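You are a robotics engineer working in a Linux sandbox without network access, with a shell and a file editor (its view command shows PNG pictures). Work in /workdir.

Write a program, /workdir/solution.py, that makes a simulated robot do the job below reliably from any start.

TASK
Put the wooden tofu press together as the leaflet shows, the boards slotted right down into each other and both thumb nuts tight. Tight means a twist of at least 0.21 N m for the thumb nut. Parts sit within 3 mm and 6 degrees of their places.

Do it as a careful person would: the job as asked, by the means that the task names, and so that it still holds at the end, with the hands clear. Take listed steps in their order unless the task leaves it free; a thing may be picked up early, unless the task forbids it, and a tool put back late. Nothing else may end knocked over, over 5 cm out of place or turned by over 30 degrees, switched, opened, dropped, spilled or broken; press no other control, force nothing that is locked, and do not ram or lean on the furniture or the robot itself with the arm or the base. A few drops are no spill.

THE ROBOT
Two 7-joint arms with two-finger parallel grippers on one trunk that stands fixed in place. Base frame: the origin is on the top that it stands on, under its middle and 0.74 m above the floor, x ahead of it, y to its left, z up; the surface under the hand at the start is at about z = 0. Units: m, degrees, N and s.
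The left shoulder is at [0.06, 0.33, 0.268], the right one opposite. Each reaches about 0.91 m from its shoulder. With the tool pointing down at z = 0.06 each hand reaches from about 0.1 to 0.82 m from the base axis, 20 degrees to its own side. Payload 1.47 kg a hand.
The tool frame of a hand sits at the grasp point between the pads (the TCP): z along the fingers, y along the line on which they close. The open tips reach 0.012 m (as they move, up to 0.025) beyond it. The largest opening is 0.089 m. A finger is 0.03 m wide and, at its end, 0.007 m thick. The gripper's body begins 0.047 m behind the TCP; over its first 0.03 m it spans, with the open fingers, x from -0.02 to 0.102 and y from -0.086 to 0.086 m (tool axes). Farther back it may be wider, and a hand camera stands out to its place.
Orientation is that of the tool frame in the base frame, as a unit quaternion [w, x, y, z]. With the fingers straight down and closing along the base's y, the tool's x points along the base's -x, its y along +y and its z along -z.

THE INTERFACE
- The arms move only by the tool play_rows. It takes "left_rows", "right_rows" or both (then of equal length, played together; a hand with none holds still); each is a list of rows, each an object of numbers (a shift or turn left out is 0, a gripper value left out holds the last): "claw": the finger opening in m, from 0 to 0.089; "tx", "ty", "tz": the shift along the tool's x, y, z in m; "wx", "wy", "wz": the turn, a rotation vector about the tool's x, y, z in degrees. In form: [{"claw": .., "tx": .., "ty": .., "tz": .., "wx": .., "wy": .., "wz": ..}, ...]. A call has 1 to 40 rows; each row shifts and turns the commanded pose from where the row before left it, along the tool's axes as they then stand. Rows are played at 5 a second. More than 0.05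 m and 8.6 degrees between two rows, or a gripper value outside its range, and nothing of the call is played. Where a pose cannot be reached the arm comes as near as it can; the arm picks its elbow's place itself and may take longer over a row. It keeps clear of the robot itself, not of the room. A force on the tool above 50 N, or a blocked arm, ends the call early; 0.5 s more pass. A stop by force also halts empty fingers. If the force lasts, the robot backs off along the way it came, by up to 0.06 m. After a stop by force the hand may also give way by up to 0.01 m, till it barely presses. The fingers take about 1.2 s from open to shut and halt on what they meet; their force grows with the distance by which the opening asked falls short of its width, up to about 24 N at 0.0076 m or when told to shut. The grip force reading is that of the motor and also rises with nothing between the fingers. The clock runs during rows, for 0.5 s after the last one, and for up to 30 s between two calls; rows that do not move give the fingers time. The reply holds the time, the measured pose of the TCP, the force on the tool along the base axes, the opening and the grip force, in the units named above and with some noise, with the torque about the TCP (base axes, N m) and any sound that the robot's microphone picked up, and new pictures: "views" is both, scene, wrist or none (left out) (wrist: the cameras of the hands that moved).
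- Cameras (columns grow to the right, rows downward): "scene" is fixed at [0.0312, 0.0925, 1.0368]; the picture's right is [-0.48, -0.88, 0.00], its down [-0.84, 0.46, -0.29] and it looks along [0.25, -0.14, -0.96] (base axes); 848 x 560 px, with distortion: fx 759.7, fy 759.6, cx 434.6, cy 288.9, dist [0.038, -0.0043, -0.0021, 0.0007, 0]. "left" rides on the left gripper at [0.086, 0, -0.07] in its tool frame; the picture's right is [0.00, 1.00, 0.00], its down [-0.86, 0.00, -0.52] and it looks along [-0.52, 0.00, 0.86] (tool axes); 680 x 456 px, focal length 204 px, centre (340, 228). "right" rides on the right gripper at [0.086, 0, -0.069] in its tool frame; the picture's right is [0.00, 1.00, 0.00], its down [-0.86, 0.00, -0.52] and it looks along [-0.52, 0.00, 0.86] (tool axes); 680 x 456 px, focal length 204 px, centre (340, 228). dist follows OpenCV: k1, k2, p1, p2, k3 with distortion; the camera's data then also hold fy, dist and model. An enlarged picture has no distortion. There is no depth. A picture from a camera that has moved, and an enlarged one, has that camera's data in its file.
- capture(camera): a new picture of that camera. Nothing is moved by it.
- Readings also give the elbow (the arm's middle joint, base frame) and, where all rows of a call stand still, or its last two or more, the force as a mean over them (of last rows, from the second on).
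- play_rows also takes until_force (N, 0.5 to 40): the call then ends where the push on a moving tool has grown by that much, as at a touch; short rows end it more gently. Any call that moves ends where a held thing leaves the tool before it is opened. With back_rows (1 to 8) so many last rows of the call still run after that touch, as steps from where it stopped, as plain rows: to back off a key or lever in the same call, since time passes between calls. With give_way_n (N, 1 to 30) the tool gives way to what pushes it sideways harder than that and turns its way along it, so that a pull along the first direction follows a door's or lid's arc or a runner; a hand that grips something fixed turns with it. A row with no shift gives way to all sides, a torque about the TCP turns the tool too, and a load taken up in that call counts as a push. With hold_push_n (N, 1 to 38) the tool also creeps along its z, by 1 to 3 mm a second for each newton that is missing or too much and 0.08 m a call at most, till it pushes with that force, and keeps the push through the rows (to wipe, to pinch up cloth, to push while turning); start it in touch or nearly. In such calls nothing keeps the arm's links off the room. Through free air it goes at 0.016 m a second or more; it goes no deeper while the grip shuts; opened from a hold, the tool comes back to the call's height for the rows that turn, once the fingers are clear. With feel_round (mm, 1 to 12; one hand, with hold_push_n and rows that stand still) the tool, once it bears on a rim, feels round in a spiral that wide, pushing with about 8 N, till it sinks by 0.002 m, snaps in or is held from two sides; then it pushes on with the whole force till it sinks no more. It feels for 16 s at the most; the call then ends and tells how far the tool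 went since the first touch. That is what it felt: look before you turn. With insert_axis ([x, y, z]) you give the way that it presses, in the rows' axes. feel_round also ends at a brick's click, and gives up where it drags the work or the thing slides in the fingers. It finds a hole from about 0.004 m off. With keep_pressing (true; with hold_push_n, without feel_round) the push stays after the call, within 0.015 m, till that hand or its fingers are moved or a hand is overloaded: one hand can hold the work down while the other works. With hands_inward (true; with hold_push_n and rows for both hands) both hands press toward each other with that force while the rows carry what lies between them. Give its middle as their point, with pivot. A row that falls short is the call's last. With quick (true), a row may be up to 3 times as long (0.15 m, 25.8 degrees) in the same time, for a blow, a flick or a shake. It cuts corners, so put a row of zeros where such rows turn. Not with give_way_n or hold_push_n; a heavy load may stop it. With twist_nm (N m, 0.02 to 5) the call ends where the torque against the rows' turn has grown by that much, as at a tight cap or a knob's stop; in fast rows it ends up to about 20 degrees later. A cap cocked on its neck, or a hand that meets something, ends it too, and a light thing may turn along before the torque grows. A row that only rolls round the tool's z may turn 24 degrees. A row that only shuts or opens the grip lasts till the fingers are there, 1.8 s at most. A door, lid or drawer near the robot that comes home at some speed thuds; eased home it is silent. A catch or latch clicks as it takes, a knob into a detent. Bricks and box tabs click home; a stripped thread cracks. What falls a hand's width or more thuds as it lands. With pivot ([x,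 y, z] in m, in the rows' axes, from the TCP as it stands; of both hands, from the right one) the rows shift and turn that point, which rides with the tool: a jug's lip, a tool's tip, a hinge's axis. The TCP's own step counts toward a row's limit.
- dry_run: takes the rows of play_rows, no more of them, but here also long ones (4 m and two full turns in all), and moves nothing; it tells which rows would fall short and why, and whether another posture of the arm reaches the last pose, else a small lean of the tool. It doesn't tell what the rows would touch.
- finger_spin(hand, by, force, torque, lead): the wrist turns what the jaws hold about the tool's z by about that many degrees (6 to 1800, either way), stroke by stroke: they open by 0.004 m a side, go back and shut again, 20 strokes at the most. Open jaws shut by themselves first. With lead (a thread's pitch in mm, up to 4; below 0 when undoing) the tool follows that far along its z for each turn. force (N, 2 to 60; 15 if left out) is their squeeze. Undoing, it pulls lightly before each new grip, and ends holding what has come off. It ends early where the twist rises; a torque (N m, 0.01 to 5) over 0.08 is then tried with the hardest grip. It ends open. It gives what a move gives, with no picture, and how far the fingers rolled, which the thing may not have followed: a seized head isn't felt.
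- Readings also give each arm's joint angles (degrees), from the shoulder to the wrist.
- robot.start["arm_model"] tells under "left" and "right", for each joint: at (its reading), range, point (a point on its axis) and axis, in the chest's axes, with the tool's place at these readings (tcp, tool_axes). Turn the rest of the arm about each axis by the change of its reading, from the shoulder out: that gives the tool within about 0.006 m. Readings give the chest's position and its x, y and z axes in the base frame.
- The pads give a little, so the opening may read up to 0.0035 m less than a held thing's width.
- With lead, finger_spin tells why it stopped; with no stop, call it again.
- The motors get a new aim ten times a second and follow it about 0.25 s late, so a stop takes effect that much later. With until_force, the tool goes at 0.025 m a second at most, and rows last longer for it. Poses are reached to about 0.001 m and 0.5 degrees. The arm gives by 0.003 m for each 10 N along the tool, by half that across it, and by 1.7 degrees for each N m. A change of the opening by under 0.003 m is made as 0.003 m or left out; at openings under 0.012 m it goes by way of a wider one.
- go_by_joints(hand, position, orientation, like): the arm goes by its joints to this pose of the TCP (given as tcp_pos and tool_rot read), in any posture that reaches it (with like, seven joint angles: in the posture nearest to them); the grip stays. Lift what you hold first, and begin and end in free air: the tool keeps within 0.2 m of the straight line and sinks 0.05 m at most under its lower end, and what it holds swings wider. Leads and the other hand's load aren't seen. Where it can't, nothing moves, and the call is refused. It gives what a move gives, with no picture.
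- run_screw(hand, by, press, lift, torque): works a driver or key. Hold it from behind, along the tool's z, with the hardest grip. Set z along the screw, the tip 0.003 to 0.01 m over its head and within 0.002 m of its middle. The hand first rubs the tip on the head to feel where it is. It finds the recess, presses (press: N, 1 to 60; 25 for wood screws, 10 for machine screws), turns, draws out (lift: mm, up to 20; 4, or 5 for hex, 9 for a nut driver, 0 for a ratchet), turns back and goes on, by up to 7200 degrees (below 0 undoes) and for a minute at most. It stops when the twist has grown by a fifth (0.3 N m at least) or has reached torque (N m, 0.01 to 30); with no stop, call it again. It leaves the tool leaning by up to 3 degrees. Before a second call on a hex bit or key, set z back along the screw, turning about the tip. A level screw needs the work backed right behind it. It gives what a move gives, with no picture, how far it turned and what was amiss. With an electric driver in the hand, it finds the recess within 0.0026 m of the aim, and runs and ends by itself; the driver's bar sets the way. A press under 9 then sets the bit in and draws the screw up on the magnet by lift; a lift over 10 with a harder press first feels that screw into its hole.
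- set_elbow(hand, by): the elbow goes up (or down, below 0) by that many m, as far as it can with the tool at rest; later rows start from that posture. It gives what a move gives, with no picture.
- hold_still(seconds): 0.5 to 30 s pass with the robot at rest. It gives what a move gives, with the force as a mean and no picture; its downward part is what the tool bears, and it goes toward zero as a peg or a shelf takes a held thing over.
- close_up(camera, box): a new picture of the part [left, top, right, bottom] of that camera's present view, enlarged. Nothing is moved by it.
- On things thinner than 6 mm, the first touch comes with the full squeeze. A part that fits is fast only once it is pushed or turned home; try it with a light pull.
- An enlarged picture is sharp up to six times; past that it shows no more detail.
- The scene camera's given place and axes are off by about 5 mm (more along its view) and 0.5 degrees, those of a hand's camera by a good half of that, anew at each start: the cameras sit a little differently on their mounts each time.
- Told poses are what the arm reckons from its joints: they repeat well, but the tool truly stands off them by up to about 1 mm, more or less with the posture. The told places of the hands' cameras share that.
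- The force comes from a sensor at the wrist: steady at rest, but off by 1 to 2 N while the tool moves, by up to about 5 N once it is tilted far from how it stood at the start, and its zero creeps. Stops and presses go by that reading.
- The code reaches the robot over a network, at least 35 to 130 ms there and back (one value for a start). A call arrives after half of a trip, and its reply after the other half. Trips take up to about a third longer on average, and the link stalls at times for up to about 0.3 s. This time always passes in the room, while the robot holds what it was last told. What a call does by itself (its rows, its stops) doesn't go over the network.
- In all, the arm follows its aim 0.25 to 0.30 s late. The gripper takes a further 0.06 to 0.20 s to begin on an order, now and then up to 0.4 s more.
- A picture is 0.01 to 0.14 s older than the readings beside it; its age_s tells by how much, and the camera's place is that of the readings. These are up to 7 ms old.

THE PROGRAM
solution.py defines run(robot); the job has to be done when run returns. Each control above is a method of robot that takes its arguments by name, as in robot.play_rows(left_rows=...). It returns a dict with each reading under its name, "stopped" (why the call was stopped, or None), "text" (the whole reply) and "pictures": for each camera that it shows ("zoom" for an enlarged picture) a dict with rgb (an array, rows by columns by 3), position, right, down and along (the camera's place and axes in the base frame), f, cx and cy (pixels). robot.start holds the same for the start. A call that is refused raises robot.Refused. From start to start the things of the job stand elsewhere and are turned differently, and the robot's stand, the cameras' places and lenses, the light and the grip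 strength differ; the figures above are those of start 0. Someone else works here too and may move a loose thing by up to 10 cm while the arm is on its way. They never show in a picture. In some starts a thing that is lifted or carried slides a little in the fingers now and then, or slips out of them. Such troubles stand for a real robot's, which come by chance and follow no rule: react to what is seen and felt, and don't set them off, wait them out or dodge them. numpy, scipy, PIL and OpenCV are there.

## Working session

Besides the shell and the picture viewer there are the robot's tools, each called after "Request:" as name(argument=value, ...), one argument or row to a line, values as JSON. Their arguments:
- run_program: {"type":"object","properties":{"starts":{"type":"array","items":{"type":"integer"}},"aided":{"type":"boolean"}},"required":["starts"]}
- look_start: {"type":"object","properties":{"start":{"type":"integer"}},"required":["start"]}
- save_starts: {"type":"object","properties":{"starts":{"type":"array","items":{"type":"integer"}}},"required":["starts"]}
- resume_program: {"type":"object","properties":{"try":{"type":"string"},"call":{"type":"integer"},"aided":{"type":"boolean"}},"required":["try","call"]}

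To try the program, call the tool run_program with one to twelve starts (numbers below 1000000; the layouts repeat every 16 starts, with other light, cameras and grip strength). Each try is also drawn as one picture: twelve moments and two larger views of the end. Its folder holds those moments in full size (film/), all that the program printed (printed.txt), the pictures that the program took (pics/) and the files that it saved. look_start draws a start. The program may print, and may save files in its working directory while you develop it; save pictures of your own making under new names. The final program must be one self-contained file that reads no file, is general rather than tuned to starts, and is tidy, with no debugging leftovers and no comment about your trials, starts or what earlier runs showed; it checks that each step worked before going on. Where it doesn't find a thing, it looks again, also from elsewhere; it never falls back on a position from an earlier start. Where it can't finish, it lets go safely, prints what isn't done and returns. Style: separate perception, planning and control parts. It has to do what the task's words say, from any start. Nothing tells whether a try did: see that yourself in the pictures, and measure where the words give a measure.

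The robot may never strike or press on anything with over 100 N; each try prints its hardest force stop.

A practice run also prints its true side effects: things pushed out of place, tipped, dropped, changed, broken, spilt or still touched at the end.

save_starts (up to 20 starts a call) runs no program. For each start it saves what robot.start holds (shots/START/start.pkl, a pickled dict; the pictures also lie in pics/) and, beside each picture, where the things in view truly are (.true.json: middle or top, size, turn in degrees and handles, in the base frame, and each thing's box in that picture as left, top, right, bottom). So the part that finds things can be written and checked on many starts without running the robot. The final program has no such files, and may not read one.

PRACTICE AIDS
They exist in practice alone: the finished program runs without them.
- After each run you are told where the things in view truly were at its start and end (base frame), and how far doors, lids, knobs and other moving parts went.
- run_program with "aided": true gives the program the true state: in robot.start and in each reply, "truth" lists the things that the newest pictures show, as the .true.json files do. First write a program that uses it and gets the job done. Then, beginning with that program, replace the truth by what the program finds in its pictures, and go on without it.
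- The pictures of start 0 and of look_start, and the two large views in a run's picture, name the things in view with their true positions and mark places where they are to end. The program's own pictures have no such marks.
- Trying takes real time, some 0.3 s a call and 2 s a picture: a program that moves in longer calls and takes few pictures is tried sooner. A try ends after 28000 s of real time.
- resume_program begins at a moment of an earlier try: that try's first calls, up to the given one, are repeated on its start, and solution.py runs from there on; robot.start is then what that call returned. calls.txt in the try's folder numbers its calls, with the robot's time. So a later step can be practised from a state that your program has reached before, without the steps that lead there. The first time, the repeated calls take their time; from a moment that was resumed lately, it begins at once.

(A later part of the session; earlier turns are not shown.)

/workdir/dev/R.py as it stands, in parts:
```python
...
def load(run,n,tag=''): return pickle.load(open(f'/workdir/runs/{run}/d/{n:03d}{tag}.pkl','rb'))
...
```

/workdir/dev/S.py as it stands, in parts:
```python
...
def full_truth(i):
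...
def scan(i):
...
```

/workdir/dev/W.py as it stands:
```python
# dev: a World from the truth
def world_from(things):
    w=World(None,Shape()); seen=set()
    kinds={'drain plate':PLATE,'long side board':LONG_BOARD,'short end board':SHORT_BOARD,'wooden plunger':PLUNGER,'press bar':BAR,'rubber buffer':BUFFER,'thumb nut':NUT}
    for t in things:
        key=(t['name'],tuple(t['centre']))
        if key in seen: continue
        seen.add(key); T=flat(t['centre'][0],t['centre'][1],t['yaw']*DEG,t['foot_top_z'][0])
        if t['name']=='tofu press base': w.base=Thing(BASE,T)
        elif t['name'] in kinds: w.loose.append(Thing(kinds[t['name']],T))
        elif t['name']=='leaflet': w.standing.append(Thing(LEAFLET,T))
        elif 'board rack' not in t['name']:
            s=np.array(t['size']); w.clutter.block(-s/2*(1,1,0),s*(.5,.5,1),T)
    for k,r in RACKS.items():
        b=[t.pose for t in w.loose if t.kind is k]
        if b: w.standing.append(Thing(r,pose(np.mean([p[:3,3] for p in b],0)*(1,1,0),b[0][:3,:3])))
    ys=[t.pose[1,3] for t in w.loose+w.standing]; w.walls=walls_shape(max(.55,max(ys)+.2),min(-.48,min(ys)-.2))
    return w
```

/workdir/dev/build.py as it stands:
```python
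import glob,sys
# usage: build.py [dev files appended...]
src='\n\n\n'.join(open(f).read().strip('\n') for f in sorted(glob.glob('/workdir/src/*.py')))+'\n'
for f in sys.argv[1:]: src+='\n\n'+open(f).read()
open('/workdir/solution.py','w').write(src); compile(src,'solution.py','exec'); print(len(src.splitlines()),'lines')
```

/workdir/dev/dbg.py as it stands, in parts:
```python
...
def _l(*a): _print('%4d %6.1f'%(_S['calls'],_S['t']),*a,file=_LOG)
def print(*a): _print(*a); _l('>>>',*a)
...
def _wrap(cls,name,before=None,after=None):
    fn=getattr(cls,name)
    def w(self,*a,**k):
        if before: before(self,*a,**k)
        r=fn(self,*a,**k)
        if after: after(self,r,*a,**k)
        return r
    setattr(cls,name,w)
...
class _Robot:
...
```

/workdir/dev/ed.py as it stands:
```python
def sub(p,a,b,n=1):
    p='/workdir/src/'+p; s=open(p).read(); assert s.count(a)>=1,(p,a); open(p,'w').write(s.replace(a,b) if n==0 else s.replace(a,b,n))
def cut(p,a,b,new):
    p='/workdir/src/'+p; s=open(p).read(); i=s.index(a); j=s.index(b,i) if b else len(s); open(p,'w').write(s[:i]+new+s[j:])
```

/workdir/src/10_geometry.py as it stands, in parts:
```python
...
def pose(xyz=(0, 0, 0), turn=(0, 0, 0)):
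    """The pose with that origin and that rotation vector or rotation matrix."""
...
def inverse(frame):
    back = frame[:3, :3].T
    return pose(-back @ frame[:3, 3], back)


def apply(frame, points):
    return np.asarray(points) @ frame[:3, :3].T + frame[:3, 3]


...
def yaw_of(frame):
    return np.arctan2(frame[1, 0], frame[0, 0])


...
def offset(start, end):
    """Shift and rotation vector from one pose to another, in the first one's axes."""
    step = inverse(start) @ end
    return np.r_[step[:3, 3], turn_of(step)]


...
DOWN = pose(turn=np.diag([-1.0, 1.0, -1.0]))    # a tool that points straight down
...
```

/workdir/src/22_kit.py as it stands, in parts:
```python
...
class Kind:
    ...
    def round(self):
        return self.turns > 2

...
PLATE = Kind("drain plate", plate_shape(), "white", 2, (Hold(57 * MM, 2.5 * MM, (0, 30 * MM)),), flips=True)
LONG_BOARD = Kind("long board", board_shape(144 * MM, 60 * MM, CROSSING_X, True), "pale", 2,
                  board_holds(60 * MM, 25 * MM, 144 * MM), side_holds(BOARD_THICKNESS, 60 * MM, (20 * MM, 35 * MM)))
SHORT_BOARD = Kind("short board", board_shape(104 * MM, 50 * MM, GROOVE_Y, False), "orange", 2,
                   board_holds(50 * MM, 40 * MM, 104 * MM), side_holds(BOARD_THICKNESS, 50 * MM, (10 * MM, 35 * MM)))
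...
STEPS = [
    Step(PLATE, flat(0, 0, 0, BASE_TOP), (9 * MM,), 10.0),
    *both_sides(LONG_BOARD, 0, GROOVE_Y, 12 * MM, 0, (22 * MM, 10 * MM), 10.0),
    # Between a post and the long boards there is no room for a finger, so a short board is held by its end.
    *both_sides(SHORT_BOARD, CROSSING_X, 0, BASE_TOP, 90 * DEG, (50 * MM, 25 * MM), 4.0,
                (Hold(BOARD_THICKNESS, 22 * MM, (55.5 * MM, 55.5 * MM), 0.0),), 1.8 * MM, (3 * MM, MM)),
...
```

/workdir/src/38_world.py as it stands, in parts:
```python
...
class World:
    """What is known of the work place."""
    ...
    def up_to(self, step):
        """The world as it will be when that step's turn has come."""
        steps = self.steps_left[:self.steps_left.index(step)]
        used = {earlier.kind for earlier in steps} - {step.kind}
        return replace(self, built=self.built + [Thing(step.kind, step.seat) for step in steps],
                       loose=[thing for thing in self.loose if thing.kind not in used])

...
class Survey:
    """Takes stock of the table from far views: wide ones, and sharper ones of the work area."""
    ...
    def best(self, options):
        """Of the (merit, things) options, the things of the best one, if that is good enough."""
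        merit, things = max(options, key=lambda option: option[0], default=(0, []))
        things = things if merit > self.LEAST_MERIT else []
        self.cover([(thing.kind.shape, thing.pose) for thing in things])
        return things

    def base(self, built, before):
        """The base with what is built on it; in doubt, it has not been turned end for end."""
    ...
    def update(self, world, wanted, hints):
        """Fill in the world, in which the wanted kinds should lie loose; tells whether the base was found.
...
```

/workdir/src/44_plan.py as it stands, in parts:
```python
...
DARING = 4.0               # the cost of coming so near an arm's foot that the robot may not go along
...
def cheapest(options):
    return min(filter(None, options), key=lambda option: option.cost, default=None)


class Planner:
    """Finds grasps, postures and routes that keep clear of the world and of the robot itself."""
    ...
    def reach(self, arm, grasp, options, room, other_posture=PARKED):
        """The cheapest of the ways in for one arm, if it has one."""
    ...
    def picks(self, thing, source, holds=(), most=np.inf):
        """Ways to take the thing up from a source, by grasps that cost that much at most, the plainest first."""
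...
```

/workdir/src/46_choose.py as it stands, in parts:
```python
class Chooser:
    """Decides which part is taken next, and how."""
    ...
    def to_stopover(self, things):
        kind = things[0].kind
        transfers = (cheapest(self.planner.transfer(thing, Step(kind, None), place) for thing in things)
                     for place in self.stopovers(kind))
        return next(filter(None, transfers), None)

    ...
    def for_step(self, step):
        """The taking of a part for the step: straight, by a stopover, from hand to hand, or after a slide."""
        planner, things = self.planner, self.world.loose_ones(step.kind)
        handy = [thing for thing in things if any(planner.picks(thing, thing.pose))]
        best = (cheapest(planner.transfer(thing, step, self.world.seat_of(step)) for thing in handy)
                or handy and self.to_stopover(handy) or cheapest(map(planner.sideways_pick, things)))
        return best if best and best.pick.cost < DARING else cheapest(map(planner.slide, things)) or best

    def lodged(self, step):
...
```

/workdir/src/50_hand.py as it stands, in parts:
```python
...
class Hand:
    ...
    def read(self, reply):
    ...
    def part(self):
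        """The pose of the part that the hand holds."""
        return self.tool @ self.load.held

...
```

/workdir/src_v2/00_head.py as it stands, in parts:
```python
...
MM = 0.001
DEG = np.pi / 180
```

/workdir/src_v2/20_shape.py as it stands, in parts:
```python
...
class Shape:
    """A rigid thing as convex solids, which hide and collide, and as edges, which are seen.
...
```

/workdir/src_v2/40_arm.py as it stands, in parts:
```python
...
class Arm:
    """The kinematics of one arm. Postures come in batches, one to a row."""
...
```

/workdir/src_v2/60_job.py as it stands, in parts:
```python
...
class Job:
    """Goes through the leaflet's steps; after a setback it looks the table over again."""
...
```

```bash
cd /workdir; export OMP_NUM_THREADS=1; cat > /tmp/e.py <<'E'
exec(open('/workdir/dev/ed.py').read())
sub('46_choose.py','''        return best if best and best.pick.cost < DARING else cheapest(map(planner.slide, things)) or best
''','''        if best and best.pick.cost < DARING:
            return best
        slide = cheapest(map(planner.slide, things))
        return best if best and not (slide and slide.pick.cost < best.pick.cost - 1) else slide
''')
E
python3 /tmp/e.py
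cat > dev/inject.py <<'E'
# ---- dev: let carried parts fall now and then
class _Slippery(_Robot):
    def __init__(s,r):
        super().__init__(r); s.rng=np.random.default_rng(int(abs(r.start['pictures']['left']['rgb'].sum()))%100000); s.left=3; s.job=None
    def __getattr__(s,n):
        f=super().__getattr__(n)
        def w(**k):
            r=f(**k); h=s.job and s.job.crew.carrier
            if h and n in('play_rows','go_by_joints') and s.left and (k.get('hand')==h.name or h.name+'_rows' in k):
                z=r[h.name+'_tcp_pos'][2]-h.tool[2,3]+apply(h.part,h.load.kind.corners)[:,2].min()
                odds={LONG_BOARD:2,SHORT_BOARD:2,PLATE:1.5}.get(h.load.kind,1)*(.045 if z>.1 else .02)
                if z>.012 and not h.load.sideways and s.rng.random()<odds:
                    s.left-=1; _l('INJECT',h.load.kind.name,'at',np.array(r[h.name+'_tcp_pos'])/MM,'foot %.0f'%(z/MM)); g=s.rng.normal
                    p=_Robot.__getattr__(s,'play_rows'); m={'tx':g(0,.002),'wy':g(0,1)}
                    p(**{h.name+'_rows':[{'claw':min(h.opening+.008,.089),**m}]*2+[{q:-v for q,v in m.items()}]*2+[{}]*2})
                    r=p(**{h.name+'_rows':[{'claw':h.load.width-.0015 if h.load.kind.soft else 0.0}]})
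            return r
        return w
def run(robot):
    t=time.time(); r=_Slippery(robot); job=Job(r); r.job=job; job.run(); _l('real %.0f s'%(time.time()-t))
E
cat >> dev/dbg.py <<'E'
_wrap(Fitter,'take_over',before=lambda f,t:_l('== TAKE OVER',f.kind.name,t.thing.pose[:3,3]/MM))
_ho=hand_over
def hand_over(crew,giver,posture): _l('== HAND OVER',giver.name); _ho(crew,giver,posture)
_sd=set_down
def set_down(crew,hand,reach): _l('== SET DOWN',hand.load.kind.name,reach.part[:3,3]/MM); _sd(crew,hand,reach)
import resource
_wrap(Job,'clear_hands',after=lambda j,r:_l('peak MB',resource.getrusage(resource.RUSAGE_SELF).ru_maxrss//1024))
E
python3 dev/build.py dev/dbg.py; python3 dev/plan_test.py 9; free -m
```

```text
2667 lines
9 drain R c1.3/0.6 r11 35s | short R c3.6/0.0 r11 1s | ASIDE [ 0.11 -0.44]->[ 0.4 -0.3] thumb R c1.0/0.8 r11 11s | SLIDE thumb [0.   0.07 0.  ] c6.1 total 127s
               total        used        free      shared  buff/cache   available
Mem:            3984         365        3297          13         555        3619
Swap:              0           0           0
```

```bash
cd /workdir; export OMP_NUM_THREADS=1; cat > /tmp/t.py <<'E'
exec(open('dev/S.py').read())
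i=9;s=pickle.load(open(f'shots/{i}/start.pkl','rb')); w=world_from(full_truth(i)); chest=pose(s['chest position'])
wide,til=scan(i); w2=World(w.walls,Shape()); Survey(wide,til).update(w2,[st.kind for st in STEPS],[])
for w in (w,w2):
    w=w.up_to(STEPS[-1]); w.loose=[t for t in w.loose if t.pose[1,3]>-.3]
    arms=[Arm(s['arm_model'][h],chest) for h in('left','right')]; P=Planner(arms,w); C=Chooser(P); t=w.loose[0]; print(t.pose[:3,3],w.base.pose[:3,3])
    for p in itertools.islice(P.picks(t,t.pose),12): print(p.arm.side,round(p.cost,2),round(p.grasp.cost,2), (offset(DOWN,inverse(p.grasp.held))[4]/DEG).round(), round(yaw_of(p.pick.part)/DEG))
    t0=time.time(); b=C.to_stopover([t]); print('stop',b and (b.cost,b.pick.cost),time.time()-t0); b=P.slide(t); print('slide',b and (b.arm.side,b.cost,b.pick.cost),time.time()-t0)
E
python3 /tmp/t.py;  grep -v "see#\|lined\|lowered\|stop " runs/035_start57/log.txt | cut -c1-200 | head -5; grep "TAKE thumb\|SLIDE" runs/03[15]_start57/log.txt runs/*_start41/log.txt runs/*_start9/log.txt runs/*_start25/log.txt
```

```text
[ 0.112 -0.252  0.   ] [ 0.269 -0.245  0.   ]
1.0 5.84 0.4 -20.0 -102
1.0 6.26 0.8 -40.0 -102
-1.0 5.87 0.8 -40.0 -102
1.0 6.4 0.8 40.0 78
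-1.0 6.35 0.8 40.0 78
1.0 7.83 2.4 -20.0 -102
1.0 8.26 2.8 -40.0 -102
-1.0 7.87 2.8 -40.0 -102
1.0 8.4 2.8 40.0 78
-1.0 8.34 2.8 40.0 78
stop (np.float64(5.9214891611041), np.float64(5.070488922988077)) 5.727297067642212
slide (np.float64(1.0), np.float64(1.9434921695833025), np.float64(0.9434921695833025)) 33.33402395248413
[ 0.109 -0.253 -0.   ] [ 0.267 -0.246  0.   ]
stop None 58.85432004928589
slide (np.float64(1.0), np.float64(6.076467290753561), np.float64(5.076467290753561)) 82.90888738632202
   1    0.0 cal left 1.00 [-0.56  0.06 -3.62  0.13  0.02 -0.1 ]
   3    1.6 cal right 1.00 [ 1.    1.9  -2.44 -0.13 -0.14 -0.22]
   9   12.2   swing failed left [ 34.  -1. -18.  56.   0. 119. -44.] [[ 80.  -5. -80.  45.   0. 130.   0.]]
  11   15.7   swing failed left [ 44.  -1. -53.  45.   7. 130.  -4.] [[ 80.  -5. -80.  45.   0. 130.   0.]]
  22   17.4 SURVEY#1 True [('base', 268.0, -245.0, 89), ('long bo', 356.0, -440.0, 5), ('long bo', 353.0, -398.0, 5), ('short b', 250.0, -552.0, 163), ('short b', 238.0, -593.0, 163), ('plunger', 444.
runs/031_start57/log.txt: 416  684.0 == TAKE thumb nut right cost 0.9 [ 114.49 -437.86   -0.02] grasp [  5.38 -30.  ]
runs/031_start57/log.txt: 437  739.3 == TAKE thumb nut right cost 0.2 [ 399.82 -300.68    0.  ] grasp [0. 0.]
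runs/031_start57/log.txt: 540  926.9 == TAKE thumb nut right cost 1.5 [ 110.41 -252.88   -0.  ] grasp [  9.69 -40.  ]
runs/031_start57/log.txt: 560  981.2 == TAKE thumb nut right cost 0.0 [225.96 -49.09   0.  ] grasp [0. 0.]grep: runs/*_start41/log.txt: No such file or directory
grep: runs/*_start9/log.txt: No such file or directory
grep: runs/*_start25/log.txt: No such file or directory
```

Request:
run_program(
  starts=[73,74,79,69,78,72],
  aided=true,
)

```text
start 73: the program ran to its end; ended at 1390 s after 717 calls; force stops 0; side effects: none; picture: runs/037_start73/film.png
truly, at the start (base frame, m): tofu press base middle [0.269, -0.245, 0.067], turned -91.0 degrees; drain plate middle [0.207, -0.059, 0.006], turned -77.0 degrees; long side board middle [0.354, -0.398, 0.04], turned -176.0 degrees; short end board middle [0.251, -0.552, 0.035], turned 163.0 degrees; long side board middle [0.357, -0.44, 0.04], turned -176.0 degrees; short end board middle [0.239, -0.592, 0.035], turned 163.0 degrees; wooden plunger middle [0.445, 0.029, 0.029], turned 98.0 degrees; press bar middle [0.391, -0.169, 0.007], turned 101.0 degrees; rubber buffer middle [0.438, -0.321, 0.008], turned -79.0 degrees; rubber buffer middle [0.328, -0.008, 0.008], turned -56.0 degrees; thumb nut middle [0.112, -0.252, 0.009], turned 168.0 degrees; thumb nut middle [0.116, -0.436, 0.009], turned 103.0 degrees; iron pot prong middle [0.345, 0.175, 0.044], turned -180.0 degrees; leaflet middle [0.58, -0.292, 0.133], turned -95.0 degrees; short board rack middle [0.245, -0.572, 0.01], turned -107.0 degrees; iron pot prong middle [0.345, 0.215, 0.044], turned -180.0 degrees
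truly, at the end (base frame, m): tofu press base middle [0.274, -0.248, 0.067], turned -93.0 degrees; long side board middle [0.24, -0.247, 0.043], turned -93.0 degrees; short end board middle [0.272, -0.302, 0.048], turned -3.0 degrees; long side board middle [0.308, -0.25, 0.043], turned 87.0 degrees; short end board middle [0.277, -0.194, 0.048], turned -3.0 degrees; wooden plunger middle [0.274, -0.248, 0.064], turned 87.0 degrees; press bar middle [0.275, -0.249, 0.102], turned 87.0 degrees; rubber buffer middle [0.271, -0.337, 0.117], turned -61.0 degrees; rubber buffer middle [0.279, -0.161, 0.117], turned -109.0 degrees; thumb nut middle [0.111, -0.253, 0.009], turned 168.0 degrees; thumb nut middle [0.27, -0.336, 0.134], turned -166.0 degrees
Setback: there is no room to grip the short board.
Setback: the press bar is not between the fingers.
Setback: the thumb nut is not where it was.
Setback: the thumb nut is not where it was.
Setback: the left hand was stopped on its way.
Setback: the left hand was stopped on its way.
Setback: the left hand was stopped on its way.
Setback: the right hand was stopped on its way.
Setback: the left hand was stopped on its way.
Not built in: thumb nut.

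start 74: the program ran to its end; ended at 915 s after 556 calls; force stops 0; side effects: tp buffer0 is still touched; picture: runs/037_start74/film.png
truly, at the start (base frame, m): tofu press base middle [0.204, 0.132, 0.067], turned -89.0 degrees; drain plate middle [0.171, 0.312, 0.006], turned -104.0 degrees; long side board middle [0.361, -0.031, 0.04], turned 177.0 degrees; short end board middle [0.2, -0.199, 0.035], turned -174.0 degrees; long side board middle [0.359, -0.073, 0.04], turned 177.0 degrees; short end board middle [0.204, -0.241, 0.035], turned -174.0 degrees; wooden plunger middle [0.385, 0.302, 0.029], turned -178.0 degrees; press bar middle [0.359, 0.121, 0.007], turned 96.0 degrees; rubber buffer middle [0.182, 0.435, 0.008], turned 172.0 degrees; rubber buffer middle [0.24, 0.397, 0.008], turned -65.0 degrees; thumb nut middle [0.157, -0.02, 0.009], turned 109.0 degrees; thumb nut middle [0.107, -0.082, 0.009], turned 98.0 degrees; iron pot prong middle [0.345, 0.525, 0.044], turned -180.0 degrees; iron pot prong middle [0.345, 0.565, 0.044], turned -180.0 degrees; iron pot prong middle [0.345, 0.605, 0.044], turned -180.0 degrees; leaflet middle [0.586, 0.06, 0.133], turned -85.0 degrees
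truly, at the end (base frame, m): tofu press base middle [0.201, 0.13, 0.067], turned -87.0 degrees; long side board middle [0.166, 0.128, 0.043], turned -87.0 degrees; short end board middle [0.203, 0.076, 0.048], turned 3.0 degrees; long side board middle [0.234, 0.131, 0.043], turned -87.0 degrees; short end board middle [0.198, 0.184, 0.048], turned -177.0 degrees; wooden plunger middle [0.201, 0.128, 0.064], turned 93.0 degrees; press bar middle [0.2, 0.129, 0.102], turned -88.0 degrees; rubber buffer middle [0.39, 0.36, 0.606], turned -159.0 degrees; rubber buffer middle [0.204, 0.042, 0.117], turned 2.0 degrees; thumb nut middle [0.157, -0.02, 0.009], turned 109.0 degrees; thumb nut middle [0.107, -0.082, 0.009], turned 98.0 degrees
Setback: the right hand was stopped on its way.
Setback: the press bar is not between the fingers.
Setback: the base is not where it was.
Setback: there is no place to set the buffer down.
Setback: there is no place to set the buffer down.
Setback: there is no place to set the buffer down.
Setback: there is no place to set the buffer down.
Setback: there is no place to set the buffer down.
Setback: there is no place to set the buffer down.
Setback: there is no place to set the buffer down.
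Setback: there is no place to set the buffer down.
Setback: there is no place to set the buffer down.
Not built in: buffer, thumb nut, thumb nut.

start 79: the program ran to its end; ended at 960 s after 580 calls; force stops 0; side effects: none; picture: runs/037_start79/film.png
truly, at the start (base frame, m): tofu press base middle [0.261, -0.207, 0.067], turned -87.0 degrees; drain plate middle [0.148, 0.08, 0.006], turned -140.0 degrees; long side board middle [0.364, -0.39, 0.04], turned -179.0 degrees; short end board middle [0.411, -0.528, 0.035], turned -163.0 degrees; long side board middle [0.365, -0.432, 0.04], turned -179.0 degrees; short end board middle [0.423, -0.568, 0.035], turned -163.0 degrees; wooden plunger middle [0.405, 0.017, 0.029], turned -121.0 degrees; press bar middle [0.381, -0.236, 0.007], turned -92.0 degrees; rubber buffer middle [0.168, -0.262, 0.008], turned 99.0 degrees; rubber buffer middle [0.457, -0.168, 0.008], turned 167.0 degrees; thumb nut middle [0.119, -0.458, 0.009], turned 143.0 degrees; thumb nut middle [0.252, -0.519, 0.009], turned 64.0 degrees; leaflet middle [0.593, -0.227, 0.133], turned -88.0 degrees; iron pot prong middle [0.345, 0.175, 0.044], turned -180.0 degrees; short board rack middle [0.417, -0.548, 0.01], turned -73.0 degrees; iron pot prong middle [0.345, 0.215, 0.044], turned -180.0 degrees
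truly, at the end (base frame, m): tofu press base middle [0.261, -0.209, 0.067], turned -86.0 degrees; drain plate middle [0.262, -0.209, 0.029], turned 93.0 degrees; long side board middle [0.228, -0.211, 0.043], turned -86.0 degrees; short end board middle [0.265, -0.262, 0.048], turned 4.0 degrees; long side board middle [0.296, -0.207, 0.043], turned 94.0 degrees; short end board middle [0.259, -0.154, 0.048], turned 4.0 degrees; wooden plunger middle [0.261, -0.21, 0.064], turned -86.0 degrees; press bar middle [0.262, -0.208, 0.102], turned -86.0 degrees; rubber buffer middle [0.256, -0.121, 0.117], turned -98.0 degrees; rubber buffer middle [0.267, -0.297, 0.117], turned -121.0 degrees; thumb nut middle [0.256, -0.121, 0.134], turned -112.0 degrees; thumb nut middle [0.267, -0.296, 0.134], turned -154.0 degrees
The press is together.

start 69: the program ran to its end; ended at 1038 s after 630 calls; force stops 0; side effects: none; picture: runs/037_start69/film.png
truly, at the start (base frame, m): tofu press base middle [0.269, 0.006, 0.067], turned -94.0 degrees; drain plate middle [0.254, 0.263, 0.006], turned 7.0 degrees; long side board middle [0.353, -0.154, 0.04], turned 176.0 degrees; short end board middle [0.366, -0.304, 0.035], turned 154.0 degrees; long side board middle [0.35, -0.196, 0.04], turned 176.0 degrees; short end board middle [0.348, -0.342, 0.035], turned 154.0 degrees; wooden plunger middle [0.402, 0.311, 0.029], turned 12.0 degrees; press bar middle [0.388, 0.043, 0.007], turned -86.0 degrees; rubber buffer middle [0.283, 0.195, 0.008], turned -116.0 degrees; thumb nut middle [0.131, -0.165, 0.009], turned -131.0 degrees; thumb nut middle [0.191, -0.145, 0.009], turned 78.0 degrees; leaflet middle [0.566, -0.088, 0.133], turned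 -94.0 degrees; long board rack middle [0.351, -0.175, 0.01], turned -94.0 degrees; iron pot prong middle [0.345, 0.425, 0.044], turned -180.0 degrees; iron pot prong middle [0.345, 0.465, 0.044], turned -180.0 degrees; short board rack middle [0.357, -0.323, 0.01], turned -116.0 degrees
truly, at the end (base frame, m): tofu press base middle [0.269, 0.007, 0.067], turned -95.0 degrees; drain plate middle [0.269, 0.007, 0.029], turned 86.0 degrees; long side board middle [0.235, 0.009, 0.043], turned -94.0 degrees; short end board middle [0.273, 0.061, 0.048], turned -4.0 degrees; long side board middle [0.303, 0.004, 0.043], turned -94.0 degrees; short end board middle [0.265, -0.047, 0.048], turned -5.0 degrees; wooden plunger middle [0.269, 0.005, 0.064], turned 85.0 degrees; press bar middle [0.269, 0.006, 0.102], turned -95.0 degrees; rubber buffer middle [0.261, -0.081, 0.117], turned -12.0 degrees; rubber buffer middle [0.275, 0.094, 0.117], turned 160.0 degrees; thumb nut middle [0.275, 0.095, 0.134], turned -166.0 degrees; thumb nut middle [0.262, -0.081, 0.134], turned -164.0 degrees
Setback: the plunger is not between the fingers.
The press is together.

start 78: the program ran to its end; ended at 1155 s after 629 calls; force stops 0; side effects: none; picture: runs/037_start78/film.png
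truly, at the start (base frame, m): tofu press base middle [0.255, -0.035, 0.067], turned -90.0 degrees; drain plate middle [0.113, 0.085, 0.006], turned -110.0 degrees; long side board middle [0.327, -0.207, 0.04], turned -172.0 degrees; short end board middle [0.338, -0.342, 0.035], turned -157.0 degrees; long side board middle [0.332, -0.249, 0.04], turned -172.0 degrees; short end board middle [0.354, -0.381, 0.035], turned -157.0 degrees; wooden plunger middle [0.406, 0.172, 0.029], turned -84.0 degrees; press bar middle [0.392, -0.005, 0.007], turned -108.0 degrees; rubber buffer middle [0.223, 0.2, 0.008], turned 175.0 degrees; rubber buffer middle [0.149, -0.022, 0.008], turned -129.0 degrees; thumb nut middle [0.132, -0.153, 0.009], turned -112.0 degrees; thumb nut middle [0.095, -0.249, 0.009], turned 70.0 degrees; leaflet middle [0.589, -0.016, 0.133], turned -98.0 degrees; long board rack middle [0.33, -0.228, 0.01], turned -82.0 degrees; short board rack middle [0.346, -0.362, 0.01], turned -67.0 degrees; iron pot prong middle [0.345, 0.375, 0.044], turned -180.0 degrees
truly, at the end (base frame, m): tofu press base middle [0.287, -0.069, 0.067], turned -72.0 degrees; long side board middle [0.319, -0.059, 0.043], turned 108.0 degrees; short end board middle [0.27, -0.018, 0.048], turned 18.0 degrees; long side board middle [0.254, -0.08, 0.043], turned -72.0 degrees; short end board middle [0.303, -0.121, 0.048], turned -162.0 degrees; wooden plunger middle [0.286, -0.071, 0.064], turned -72.0 degrees; press bar middle [0.287, -0.069, 0.102], turned -72.0 degrees; rubber buffer middle [0.259, 0.014, 0.117], turned -56.0 degrees; rubber buffer middle [0.315, -0.153, 0.117], turned 127.0 degrees; thumb nut middle [0.314, -0.153, 0.134], turned -8.0 degrees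; thumb nut middle [0.095, -0.249, 0.009], turned 70.0 degrees
Setback: the right hand was stopped on its way.
Setback: the right hand was stopped on its way.
Setback: the right hand was stopped on its way.
Setback: the right hand was stopped on its way.
Setback: the right hand was stopped on its way.
Setback: the right hand was stopped on its way.
Setback: the right hand was stopped on its way.
Not built in: thumb nut.

start 72: the program ran to its end; ended at 1054 s after 615 calls; force stops 0; side effects: none; picture: runs/037_start72/film.png
truly, at the start (base frame, m): tofu press base middle [0.101, 0.163, 0.067], turned 163.0 degrees; drain plate middle [0.203, 0.327, 0.006], turned -117.0 degrees; long side board middle [0.344, -0.039, 0.04], turned 173.0 degrees; short end board middle [0.401, -0.175, 0.035], turned 150.0 degrees; long side board middle [0.338, -0.081, 0.04], turned 173.0 degrees; short end board middle [0.38, -0.211, 0.035], turned 150.0 degrees; wooden plunger middle [0.374, 0.374, 0.029], turned -111.0 degrees; press bar middle [0.351, 0.136, 0.007], turned -109.0 degrees; rubber buffer middle [0.435, 0.165, 0.008], turned -37.0 degrees; rubber buffer middle [0.262, 0.214, 0.008], turned 146.0 degrees; thumb nut middle [0.147, -0.099, 0.009], turned 5.0 degrees; thumb nut middle [0.096, -0.007, 0.009], turned 71.0 degrees; iron pot prong middle [0.345, 0.525, 0.044], turned -180.0 degrees; iron pot prong middle [0.345, 0.565, 0.044], turned -180.0 degrees; iron pot prong middle [0.345, 0.605, 0.044], turned -180.0 degrees; iron pot prong middle [0.345, 0.645, 0.044], turned -180.0 degrees
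truly, at the end (base frame, m): tofu press base middle [0.101, 0.163, 0.067], turned 163.0 degrees; drain plate middle [0.101, 0.163, 0.029], turned 163.0 degrees; long side board middle [0.111, 0.196, 0.043], turned -17.0 degrees; short end board middle [0.153, 0.147, 0.048], turned -107.0 degrees; long side board middle [0.091, 0.131, 0.043], turned -17.0 degrees; short end board middle [0.049, 0.179, 0.048], turned -107.0 degrees; wooden plunger middle [0.102, 0.162, 0.064], turned -17.0 degrees; press bar middle [0.101, 0.163, 0.102], turned -17.0 degrees; rubber buffer middle [0.185, 0.137, 0.117], turned 43.0 degrees; rubber buffer middle [0.017, 0.189, 0.117], turned 65.0 degrees; thumb nut middle [0.185, 0.137, 0.134], turned 3.0 degrees; thumb nut middle [0.016, 0.19, 0.134], turned -130.0 degrees
The press is together.
```

```bash
cd /workdir; f(){ grep -v "lined\|lowered\|SLOW" runs/037_start$1/log.txt | cut -c1-260 | tail -$2; }; f 73 62; grep -h "peak\|real" runs/037_*/log.txt
```

```text
 426  729.3   gripped 31.9 28.0 [-0.14  0.    0.37  0.   -0.09  0.  ]
 429  733.7   see#163 held0.5 s0.69 w0.61 n148 [-0.18 -0.15  0.09  0.   -0.26 -0.59] ERR [-0.6 -0.5 -0.3]
 429  733.7   see#164 held6.0 s0.69 w0.61 n147 [-0.4  -0.15  0.32  0.   -0.35 -0.57] ERR [-0.3 -0.5 -0.4]
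 429  733.7 == SET DOWN thumb nut [ 400. -300.    0.]
 432  738.2   see#165 held0.5 s0.68 w0.60 n144 [-0.14 -0.14  0.1   0.01 -0.33 -0.48] ERR [ 0.3 -0.2  0.1]
 432  738.2   see#166 held6.0 s0.68 w0.60 n145 [-0.15  0.01  0.19  0.01 -0.14  0.13] ERR [ 0.6 -0.2  0. ]
 434  749.0   stop right row 13:  F [-0.7 -1.2  0.7] op 31.9 z 32.2
 436  755.0 == TAKE thumb nut right cost 0.2 [ 400. -300.    0.] grasp [0. 0.]
 440  779.8   see#167 loose s0.85 w0.80 n210 [ 0.55 -0.21  0.06  0.    0.   -0.66] ERR [ 0.6 -0.2 -0.4]
 443  785.2   see#168 loose s0.84 w0.76 n194 [-0.35 -0.12  0.11  0.    0.    0.66] ERR [ 0.2 -0.3 -0.3]
 445  787.8   gripped 30.8 28.0 [-0.31  0.    0.19  0.    0.    0.  ]
 448  792.2   see#169 held0.5 s0.76 w0.67 n152 [-0.12 -0.08 -0.05  0.02 -0.26 -0.33] ERR [ 0.2 -0.3 -0.2]
 448  792.2   see#170 held6.0 s0.76 w0.67 n153 [-0.17 -0.08 -0.03  0.02 -0.33 -0.33] ERR [ 0.2 -0.3 -0.2]
 448  792.2 -- FIT thumb nut
 452  798.0   see#171 base s0.90 w0.88 n156 [-2.   -0.47  0.03 -0.01  0.    0.07] ERR [-1.  -1.   1.1]
 455  800.2   see#172 held0.5 s0.74 w0.67 n171 [-0.11 -0.09 -0.01  0.02 -0.13 -0.42] ERR [ 0.1 -0.2 -0.9]
 455  800.2   see#173 held6.0 s0.74 w0.67 n172 [-0.05 -0.01  0.08  0.01  0.06 -0.1 ] ERR [ 0.2 -0.2 -1. ]
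 455  800.2   see#174 base s0.87 w0.79 n149 [ 0.04 -0.03 -0.28 -0.01  0.   -0.01] ERR [-1.  -1.   0.9]
 458  802.6   see#175 held0.5 s0.77 w0.72 n216 [-0.13 -0.08 -0.    0.01 -0.15 -0.43] ERR [-0.2  0.1 -0.6]
 458  802.6   see#176 held6.0 s0.76 w0.72 n215 [-0.09  0.    0.06  0.01 -0.09  0.02] ERR [-0.1  0.1 -0.7]
 458  802.6   see#177 base s1.00 w1.00 n137 [-0.04  0.13  0.18 -0.    0.   -0.01] ERR [-1.  -0.9  1. ]
 459  804.9   stop right row 6:  F [-2.4 -0.6 -0.2] op 30.8 z 160.2
 461  804.9   see#178 held0.5 s0.84 w0.80 n262 [-0.14 -0.1   0.03 -0.   -0.34 -0.39] ERR [-0.2 -0.5  0.2]
 461  804.9   see#179 held6.0 s0.85 w0.81 n264 [-0.17 -0.02  0.15 -0.01 -0.35  0.1 ] ERR [-0.1 -0.5  0.1]
 461  804.9   see#180 base s1.00 w1.00 n137 [-0.5  -0.19  0.09 -0.    0.01 -0.07] ERR [-0.5 -0.1  1.1]
 509  913.7   stop right row 6: the torque grew by the amount asked F [-0.4 -0.2  0.1] op 31.1 z 153.1
 536  942.7   see#181 base s1.00 w1.00 n168 [-0.52 -1.24  0.06 -0.01  0.    0.22] ERR [-1.  -0.3  1.2]
 536  942.7   see#182 seated s0.77 w0.73 n344 [-0.67 -0.56 -0.54  0.23 -0.22  1.34] ERR [ 0.5  0.  -0.3]
 537  944.5 == SLIDE thumb nut right [ 109.7  -258.11   -0.01] [35.   60.62  0.  ] cost 6.7
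 543  986.7   see#183 loose s0.82 w0.80 n185 [ 1.47  5.98  0.15  0.    0.   -2.37] ERR [ 0.2 -0.4 -0.4]
 550 1010.5 == TAKE thumb nut left cost 0.4 [ 148.08 -192.43    0.14] grasp [0. 0.]
 555 1022.5   see#184 loose s0.00 w0.00 n0 [ -0.06  -0.02  -0.     0.     0.   -14.99] ERR [ 44.8 -53.4  -0.4]
 555 1022.5 >>> Setback: the thumb nut is not where it was.
 572 1029.5 SURVEY#185 True [('base', 271.0, -252.0, 90), ('thumb n', 111.0, -259.0, -10), ('leaflet', 578.0, -294.0, -95), ('long ra', 356.0, -425.0, 5), ('short r', 246.0, -578.0, 163)]
 572 1029.5 == SLIDE thumb nut right [ 111.29 -259.21   -0.  ] [35.   60.62  0.  ] cost 7.7
 577 1070.5   see#186 loose s0.82 w0.77 n187 [-0.24  6.7   0.2   0.    0.   -1.54] ERR [ 0.3 -0.5 -0.3]
 584 1094.2 == TAKE thumb nut left cost 0.4 [ 146.28 -193.06    0.2 ] grasp [0. 0.]
 589 1104.0   see#187 loose s0.00 w0.00 n0 [ -0.01  -0.04   0.     0.     0.   -15.  ] ERR [-52.7 -45.4  -0.3]
 589 1104.0 >>> Setback: the thumb nut is not where it was.
 608 1114.8 SURVEY#188 True [('base', 271.0, -251.0, 90), ('thumb n', 111.0, -260.0, -8), ('leaflet', 580.0, -295.0, -95), ('long ra', 357.0, -425.0, 5), ('short r', 247.0, -578.0, 163)]
 609 1147.1 == SLIDE thumb nut left [ 110.71 -259.6    -0.  ] [ 0. 70.  0.] cost 6.3
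 614 1157.7   see#189 loose s0.85 w0.82 n189 [-0.48  5.53 -0.01  0.    0.   -3.95] ERR [ 0.3 -1.  -0.5]
 615 1161.4 >>> Setback: the left hand was stopped on its way.
 633 1170.4 SURVEY#190 True [('base', 270.0, -251.0, 90), ('thumb n', 110.0, -259.0, -11), ('leaflet', 580.0, -296.0, -94), ('long ra', 355.0, -424.0, 5), ('short r', 245.0, -577.0, 163)]
 634 1203.7 == SLIDE thumb nut left [ 109.71 -259.13    0.06] [ 0. 70.  0.] cost 7.4
 639 1213.7   see#191 loose s0.84 w0.79 n188 [ 0.43  5.23 -0.22  0.    0.    0.43] ERR [ 0.3 -1.  -0.7]
 640 1217.5 >>> Setback: the left hand was stopped on its way.
 657 1225.4 SURVEY#192 True [('base', 271.0, -252.0, 90), ('thumb n', 110.0, -260.0, -10), ('leaflet', 578.0, -295.0, -95), ('long ra', 356.0, -424.0, 5), ('short r', 246.0, -577.0, 163)]
 657 1225.4 == SLIDE thumb nut left [ 110.39 -259.9    -0.  ] [ 0. 70.  0.] cost 8.4
 662 1266.3   see#193 loose s0.83 w0.77 n185 [-0.56  5.79 -0.12  0.    0.   -1.93] ERR [ 0.  -1.1 -0.6]
 663 1270.0 >>> Setback: the left hand was stopped on its way.
 682 1280.4 SURVEY#194 True [('base', 271.0, -252.0, 90), ('thumb n', 110.0, -260.0, -10), ('leaflet', 580.0, -295.0, -95), ('long ra', 356.0, -425.0, 5), ('short r', 246.0, -578.0, 163)]
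 683 1312.7 == SLIDE thumb nut right [ 110.44 -260.16    0.02] [ 0. 70.  0.] cost 8.8
 688 1323.4   see#195 loose s0.84 w0.81 n192 [-0.2   6.29 -0.    0.    0.   -0.06] ERR [ 0.5 -0.9 -0.5]
 689 1327.2 >>> Setback: the right hand was stopped on its way.
 707 1333.3 SURVEY#196 True [('base', 273.0, -253.0, 87), ('thumb n', 110.0, -259.0, -10), ('leaflet', 580.0, -296.0, -94), ('long ra', 356.0, -424.0, 5), ('short r', 246.0, -577.0, 163)]
 708 1365.7 == SLIDE thumb nut left [ 109.71 -259.3     0.06] [ 0. 70.  0.] cost 9.4
 713 1377.3   see#197 loose s0.83 w0.79 n186 [ 0.48  5.26 -0.17  0.    0.   -1.01] ERR [ 0.4 -1.2 -0.6]
 714 1381.3 >>> Setback: the left hand was stopped on its way.
 717 1389.6 peak MB 471
 717 1389.6 >>> Not built in: thumb nut.
 717 1389.6 real 1390 s
 630 1037.5 peak MB 388
 630 1037.5 real 659 s
 615 1053.5 peak MB 346
 615 1053.5 real 673 s
 717 1389.6 peak MB 471
 717 1389.6 real 1390 s
 556  914.7 peak MB 499
 556  914.7 real 845 s
 629 1155.3 peak MB 457
 629 1155.3 real 1079 s
 580  960.0 peak MB 388
 580  960.0 real 597 s
```

```bash
cd /workdir; f(){ grep -v "lined\|lowered\|SLOW" runs/037_start$1/log.txt | cut -c1-260 | tail -$2; }; f 78 48; echo; grep -v "see#\|lined\|lowered\|stop " runs/037_start74/log.txt | cut -c1-220 | head -48
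```

```text
 371  592.9   see#163 held0.5 s0.75 w0.66 n139 [ 0.25  0.09 -0.07 -0.02  0.2   0.31] ERR [ 0.2 -0.1 -0.6]
 371  592.9   see#164 held6.0 s0.75 w0.67 n139 [ 0.71  0.09 -0.39 -0.02  0.52  0.45] ERR [-0.3 -0.1 -0.3]
 371  592.9 -- FIT thumb nut
 374  597.2   see#165 base s0.87 w0.81 n268 [-0.76 -0.6  -0.32 -0.01 -0.03 -0.26] ERR [-0.8 -0.9  1.1]
 377  599.4   see#166 held0.5 s0.35 w0.31 n131 [-4.14  0.04 -0.72  0.01 -0.75  4.22] ERR [ 4.9  0.9 -4.4]
 377  599.4   see#167 held6.0 s0.77 w0.69 n283 [ 0.59  0.03 -4.38  0.03  0.25 -0.03] ERR [ 0.2  0.6 -0.6]
 377  599.4   see#168 base s0.89 w0.88 n277 [-0.   -0.04 -0.2  -0.01 -0.05 -0.1 ] ERR [-0.8 -0.9  0.9]
 382  605.4   see#169 held0.5 s0.78 w0.71 n287 [-0.04  0.    0.02  0.01 -0.02 -0.01] ERR [ 0.1  1.  -0. ]
 382  605.4   see#170 held6.0 s0.78 w0.71 n286 [-0.08  0.    0.05  0.01 -0.05 -0.01] ERR [ 0.1  1.  -0. ]
 382  605.4   see#171 base s0.92 w0.91 n235 [ 0.36  0.67 -0.29 -0.    0.    0.19] ERR [-0.4 -0.2  0.6]
 383  608.0   stop left row 8:  F [ 0.4 -0.3 -0.1] op 30.7 z 155.2
 385  608.0   see#172 held0.5 s0.82 w0.75 n301 [-0.13 -0.    0.07  0.02  0.35 -0.01] ERR [-0.6  0.8 -0.1]
 385  608.0   see#173 held6.0 s0.83 w0.75 n302 [-0.11 -0.01  0.07  0.02  0.4   0.  ] ERR [-0.6  0.8 -0.1]
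 385  608.0   see#174 base s0.92 w0.89 n237 [-0.7   0.13 -0.31  0.    0.    0.21] ERR [-1.1 -0.1  0.3]
 438  731.2   stop left row 3: the torque grew by the amount asked F [ 0.2 -0.2 -0.1] op 30.7 z 147.0
 463  758.0   see#175 base s0.88 w0.82 n259 [-0.37 -0.67  0.22  0.01  0.01 -0.05] ERR [-0.4 -0.8  0.5]
 463  758.0   see#176 seated s0.77 w0.73 n388 [  0.47   0.1   -0.05  -0.09   0.39 -40.6 ] ERR [-0.   0.7 -0.6]
 465  792.5   swing failed left [42.  0. -8. 80. -0. 95. 11.] [[ 80.  -5. -80.  45.   0. 130.   0.]]
 467  795.9 == TAKE thumb nut right cost 6.0 [  96.53 -250.41   -0.01] grasp [  9.69 -40.  ]
 472  807.1   see#177 loose s0.87 w0.82 n199 [-0.35 -2.09 -0.18  0.    0.   -3.07] ERR [ 0.5 -0.2 -0.7]
 474  811.7 >>> Setback: the right hand was stopped on its way.
 491  820.6 SURVEY#178 True [('base', 256.0, -36.0, 90), ('thumb n', 96.0, -251.0, -18), ('leaflet', 589.0, -16.0, -97), ('long ra', 332.0, -228.0, 8), ('short r', 348.0, -362.0, 23)]
 491  820.6 == TAKE thumb nut right cost 7.0 [  95.92 -250.81   -0.  ] grasp [  9.69 -40.  ]
 496  862.3   see#179 loose s0.84 w0.80 n194 [-0.76 -1.73 -0.05  0.    0.   -3.04] ERR [ 0.7 -0.3 -0.6]
 498  866.9 >>> Setback: the right hand was stopped on its way.
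 517  875.6 SURVEY#180 True [('base', 257.0, -37.0, 90), ('thumb n', 97.0, -251.0, -16), ('leaflet', 591.0, -17.0, -98), ('long ra', 334.0, -229.0, 8), ('short r', 347.0, -363.0, 22)]
 518  908.6 == SLIDE thumb nut right [  97.   -251.15   -0.  ] [35.   60.62  0.  ] cost 6.7
 523  919.2   see#181 loose s0.75 w0.68 n171 [-2.83  0.53 -0.03  0.    0.   -4.79] ERR [-0.2 -1.  -0.5]
 524  922.8 >>> Setback: the right hand was stopped on its way.
 542  932.6 SURVEY#182 True [('base', 255.0, -36.0, 90), ('thumb n', 97.0, -251.0, -17), ('leaflet', 588.0, -17.0, -97), ('long ra', 330.0, -229.0, 8), ('short r', 347.0, -363.0, 23)]
 543  965.5 == TAKE thumb nut right cost 8.0 [  96.52 -251.01   -0.01] grasp [  9.69 -40.  ]
 548  976.2   see#183 loose s0.84 w0.79 n193 [-0.72 -1.96 -0.03  0.    0.   -2.26] ERR [ 0.8  0.1 -0.5]
 550  980.8 >>> Setback: the right hand was stopped on its way.
 567  989.3 SURVEY#184 True [('base', 256.0, -36.0, 90), ('thumb n', 96.0, -250.0, -17), ('leaflet', 589.0, -16.0, -97), ('long ra', 333.0, -228.0, 8), ('short r', 348.0, -361.0, 23)]
 567  989.3 == SLIDE thumb nut right [  96.12 -250.29   -0.  ] [35.   60.62  0.  ] cost 7.7
 572 1032.1   see#185 loose s0.77 w0.69 n175 [-1.41  0.13 -0.21  0.    0.   -2.95] ERR [ 0.1 -0.8 -0.7]
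 573 1035.7 >>> Setback: the right hand was stopped on its way.
 592 1043.2 SURVEY#186 True [('base', 255.0, -38.0, 92), ('thumb n', 97.0, -250.0, -15), ('leaflet', 590.0, -16.0, -98), ('long ra', 333.0, -228.0, 8), ('short r', 347.0, -363.0, 22)]
 593 1076.4 == TAKE thumb nut right cost 9.0 [  96.63 -250.3     0.02] grasp [  9.69 -40.  ]
 598 1087.4   see#187 loose s0.86 w0.81 n199 [-0.04 -1.98 -0.19  0.    0.   -4.54] ERR [ 0.8 -0.  -0.7]
 600 1092.0 >>> Setback: the right hand was stopped on its way.
 618 1102.0 SURVEY#188 True [('base', 253.0, -38.0, 92), ('thumb n', 96.0, -251.0, -17), ('leaflet', 589.0, -15.0, -97), ('long ra', 330.0, -228.0, 8), ('short r', 347.0, -362.0, 23)]
 619 1135.0 == SLIDE thumb nut right [  95.87 -250.76   -0.01] [35.   60.62  0.  ] cost 8.7
 624 1145.5   see#189 loose s0.77 w0.73 n176 [-1.36  0.6  -0.09  0.    0.   -2.99] ERR [ 0.  -0.8 -0.6]
 625 1149.1 >>> Setback: the right hand was stopped on its way.
 629 1155.3 peak MB 457
 629 1155.3 >>> Not built in: thumb nut.
 629 1155.3 real 1079 s

   1    0.0 cal left 0.98 [ 0.37 -2.56  2.94  0.2  -0.09 -0.19]
   3    1.6 cal right 0.98 [ 1.82 -1.79 -0.41  0.23  0.07 -0.03]
   9   11.9   swing failed right [ 24.  -1. -10.  56.   1. 119. -45.] [[ 80.  -5. -80.  45.   0. 130.   0.]]
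  11   15.7   swing failed right [ 47.  -2. -54.  46.   6. 130.  -4.] [[ 80.  -5. -80.  45.   0. 130.   0.]]
  12   17.3   swing failed right [ 51.  -2. -57.  46.   5. 130.  -4.] [[ 80.  -5. -80.  45.   0. 130.   0.]]
  27   18.7 SURVEY#1 True [('base', 204.0, 132.0, 91), ('long bo', 362.0, -32.0, 177), ('long bo', 360.0, -73.0, 177), ('short b', 206.0, -242.0, 6), ('short b', 201.0, -200.0, 6), ('plunger', 386.0, 303.0, 3), ('press b
  27   18.7 == SLIDE drain plate right [171.51 312.38   0.  ] [70.  0.  0.] cost 1.5
  37   78.4 == TAKE drain plate right cost 1.5 [240.78 314.61   0.37] grasp [30.  0.]
  47  100.0   gripped 56.7 27.3 [-0.17  0.   -0.28  0.   -0.11  0.  ]
  50  104.4 -- FIT drain plate
  68  129.7 == TAKE long board right cost 1.3 [360.02 -73.46   9.88] grasp [-0.83  5.  ]
  78  152.5   gripped 8.0 28.1 [-0.49  0.   -0.3   0.    0.16  0.  ]
  81  156.5 -- FIT long board
 106  191.1 == TAKE long board right cost 0.1 [362.41 -31.53   9.88] grasp [0. 0.]
 116  207.7   gripped 8.0 28.4 [0.44 0.   0.31 0.   0.   0.  ]
 119  211.7 -- FIT long board
 151  271.0 >>> Setback: the right hand was stopped on its way.
 168  277.9 SURVEY#58 True [('base', 201.0, 130.0, 93), ('short b', 206.0, -242.0, 6), ('short b', 201.0, -200.0, 6), ('plunger', 385.0, 303.0, 3), ('press b', 359.0, 121.0, 96), ('buffer', 239.0, 398.0, 0), ('buffer', 1
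 168  277.9 == TAKE OVER long board [166.26 128.49  11.62]
 178  306.8   gripped 8.0 28.1 [-0.32  0.    0.86  0.    0.4   0.  ]
 188  316.5 == TAKE short board left cost 3.5 [ 201.01 -199.86    9.9 ] grasp [-55.5   0. ]
 199  338.5   gripped 8.0 27.7 [-0.23  0.    0.32  0.   -0.46  0.  ]
 202  342.8 -- FIT short board
 236  394.8 == TAKE short board left cost 2.5 [ 205.7  -241.59    9.9 ] grasp [-55.5   0. ]
 246  413.0   gripped 8.0 27.8 [ 0.26  0.   -0.63  0.    0.1   0.  ]
 249  417.2 -- FIT short board
 275  457.2 == TAKE plunger left cost 0.2 [385.33 302.94  -0.07] grasp [0. 0.]
 286  476.8   gripped 22.1 28.2 [1.07 0.   0.17 0.   0.   0.  ]
 289  481.2 -- FIT plunger
 309  511.5 == TAKE press bar left cost 0.1 [358.96 120.82   0.08] grasp [0. 0.]
 318  527.3   gripped 27.9 27.6 [-0.3   0.   -0.04  0.    0.09  0.  ]
 320  530.8 >>> Setback: the press bar is not between the fingers.
 337  536.3 SURVEY#125 True [('base', 201.0, 130.0, 93), ('press b', 360.0, 122.0, 96), ('buffer', 239.0, 398.0, 0), ('buffer', 181.0, 436.0, 0), ('thumb n', 109.0, -83.0, 7), ('thumb n', 157.0, -19.0, 12), ('leaflet', 5
 337  536.3 == TAKE press bar left cost 0.2 [359.61 121.69   0.07] grasp [0. 0.]
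 348  568.4   gripped 27.9 28.2 [0.31 0.   0.55 0.   0.01 0.  ]
 351  572.6 -- FIT press bar
 382  626.9 == TAKE buffer right cost 0.6 [239.48 397.87   0.  ] grasp [-1.71 10.  ]
 392  644.1   gripped 21.2 2.9 [ 0.21  0.    0.54  0.   -0.07  0.  ]
 395  648.5 -- FIT buffer
 415  679.7 == TAKE buffer left cost 0.8 [181.47 435.55   0.  ] grasp [  9.92 -40.  ]
 425  697.4   gripped 21.2 2.1 [0.31 0.   0.5  0.   0.18 0.  ]
 428  701.6 -- FIT buffer
 455  742.4 >>> Setback: the base is not where it was.
 472  748.9 SURVEY#178 True [('base', 200.0, 131.0, 93), ('thumb n', 108.0, -82.0, 7), ('thumb n', 157.0, -19.0, 8), ('leaflet', 588.0, 58.0, -85), ('long ra', 361.0, -51.0, 177), ('short r', 203.0, -220.0, 7)]
 472  748.9 >>> Setback: there is no place to set the buffer down.
 488  776.4 SURVEY#179 True [('base', 200.0, 130.0, 93), ('thumb n', 108.0, -82.0, 5), ('thumb n', 157.0, -19.0, 8), ('leaflet', 587.0, 59.0, -85), ('long ra', 361.0, -52.0, 177), ('short r', 203.0, -220.0, 7)]
 489  788.2 >>> Setback: there is no place to set the buffer down.
 505  804.6 SURVEY#180 True [('base', 200.0, 130.0, 93), ('thumb n', 109.0, -83.0, 8), ('thumb n', 158.0, -20.0, 17), ('leaflet', 587.0, 58.0, -85), ('long ra', 361.0, -51.0, 177), ('short r', 204.0, -221.0, 7)]
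```

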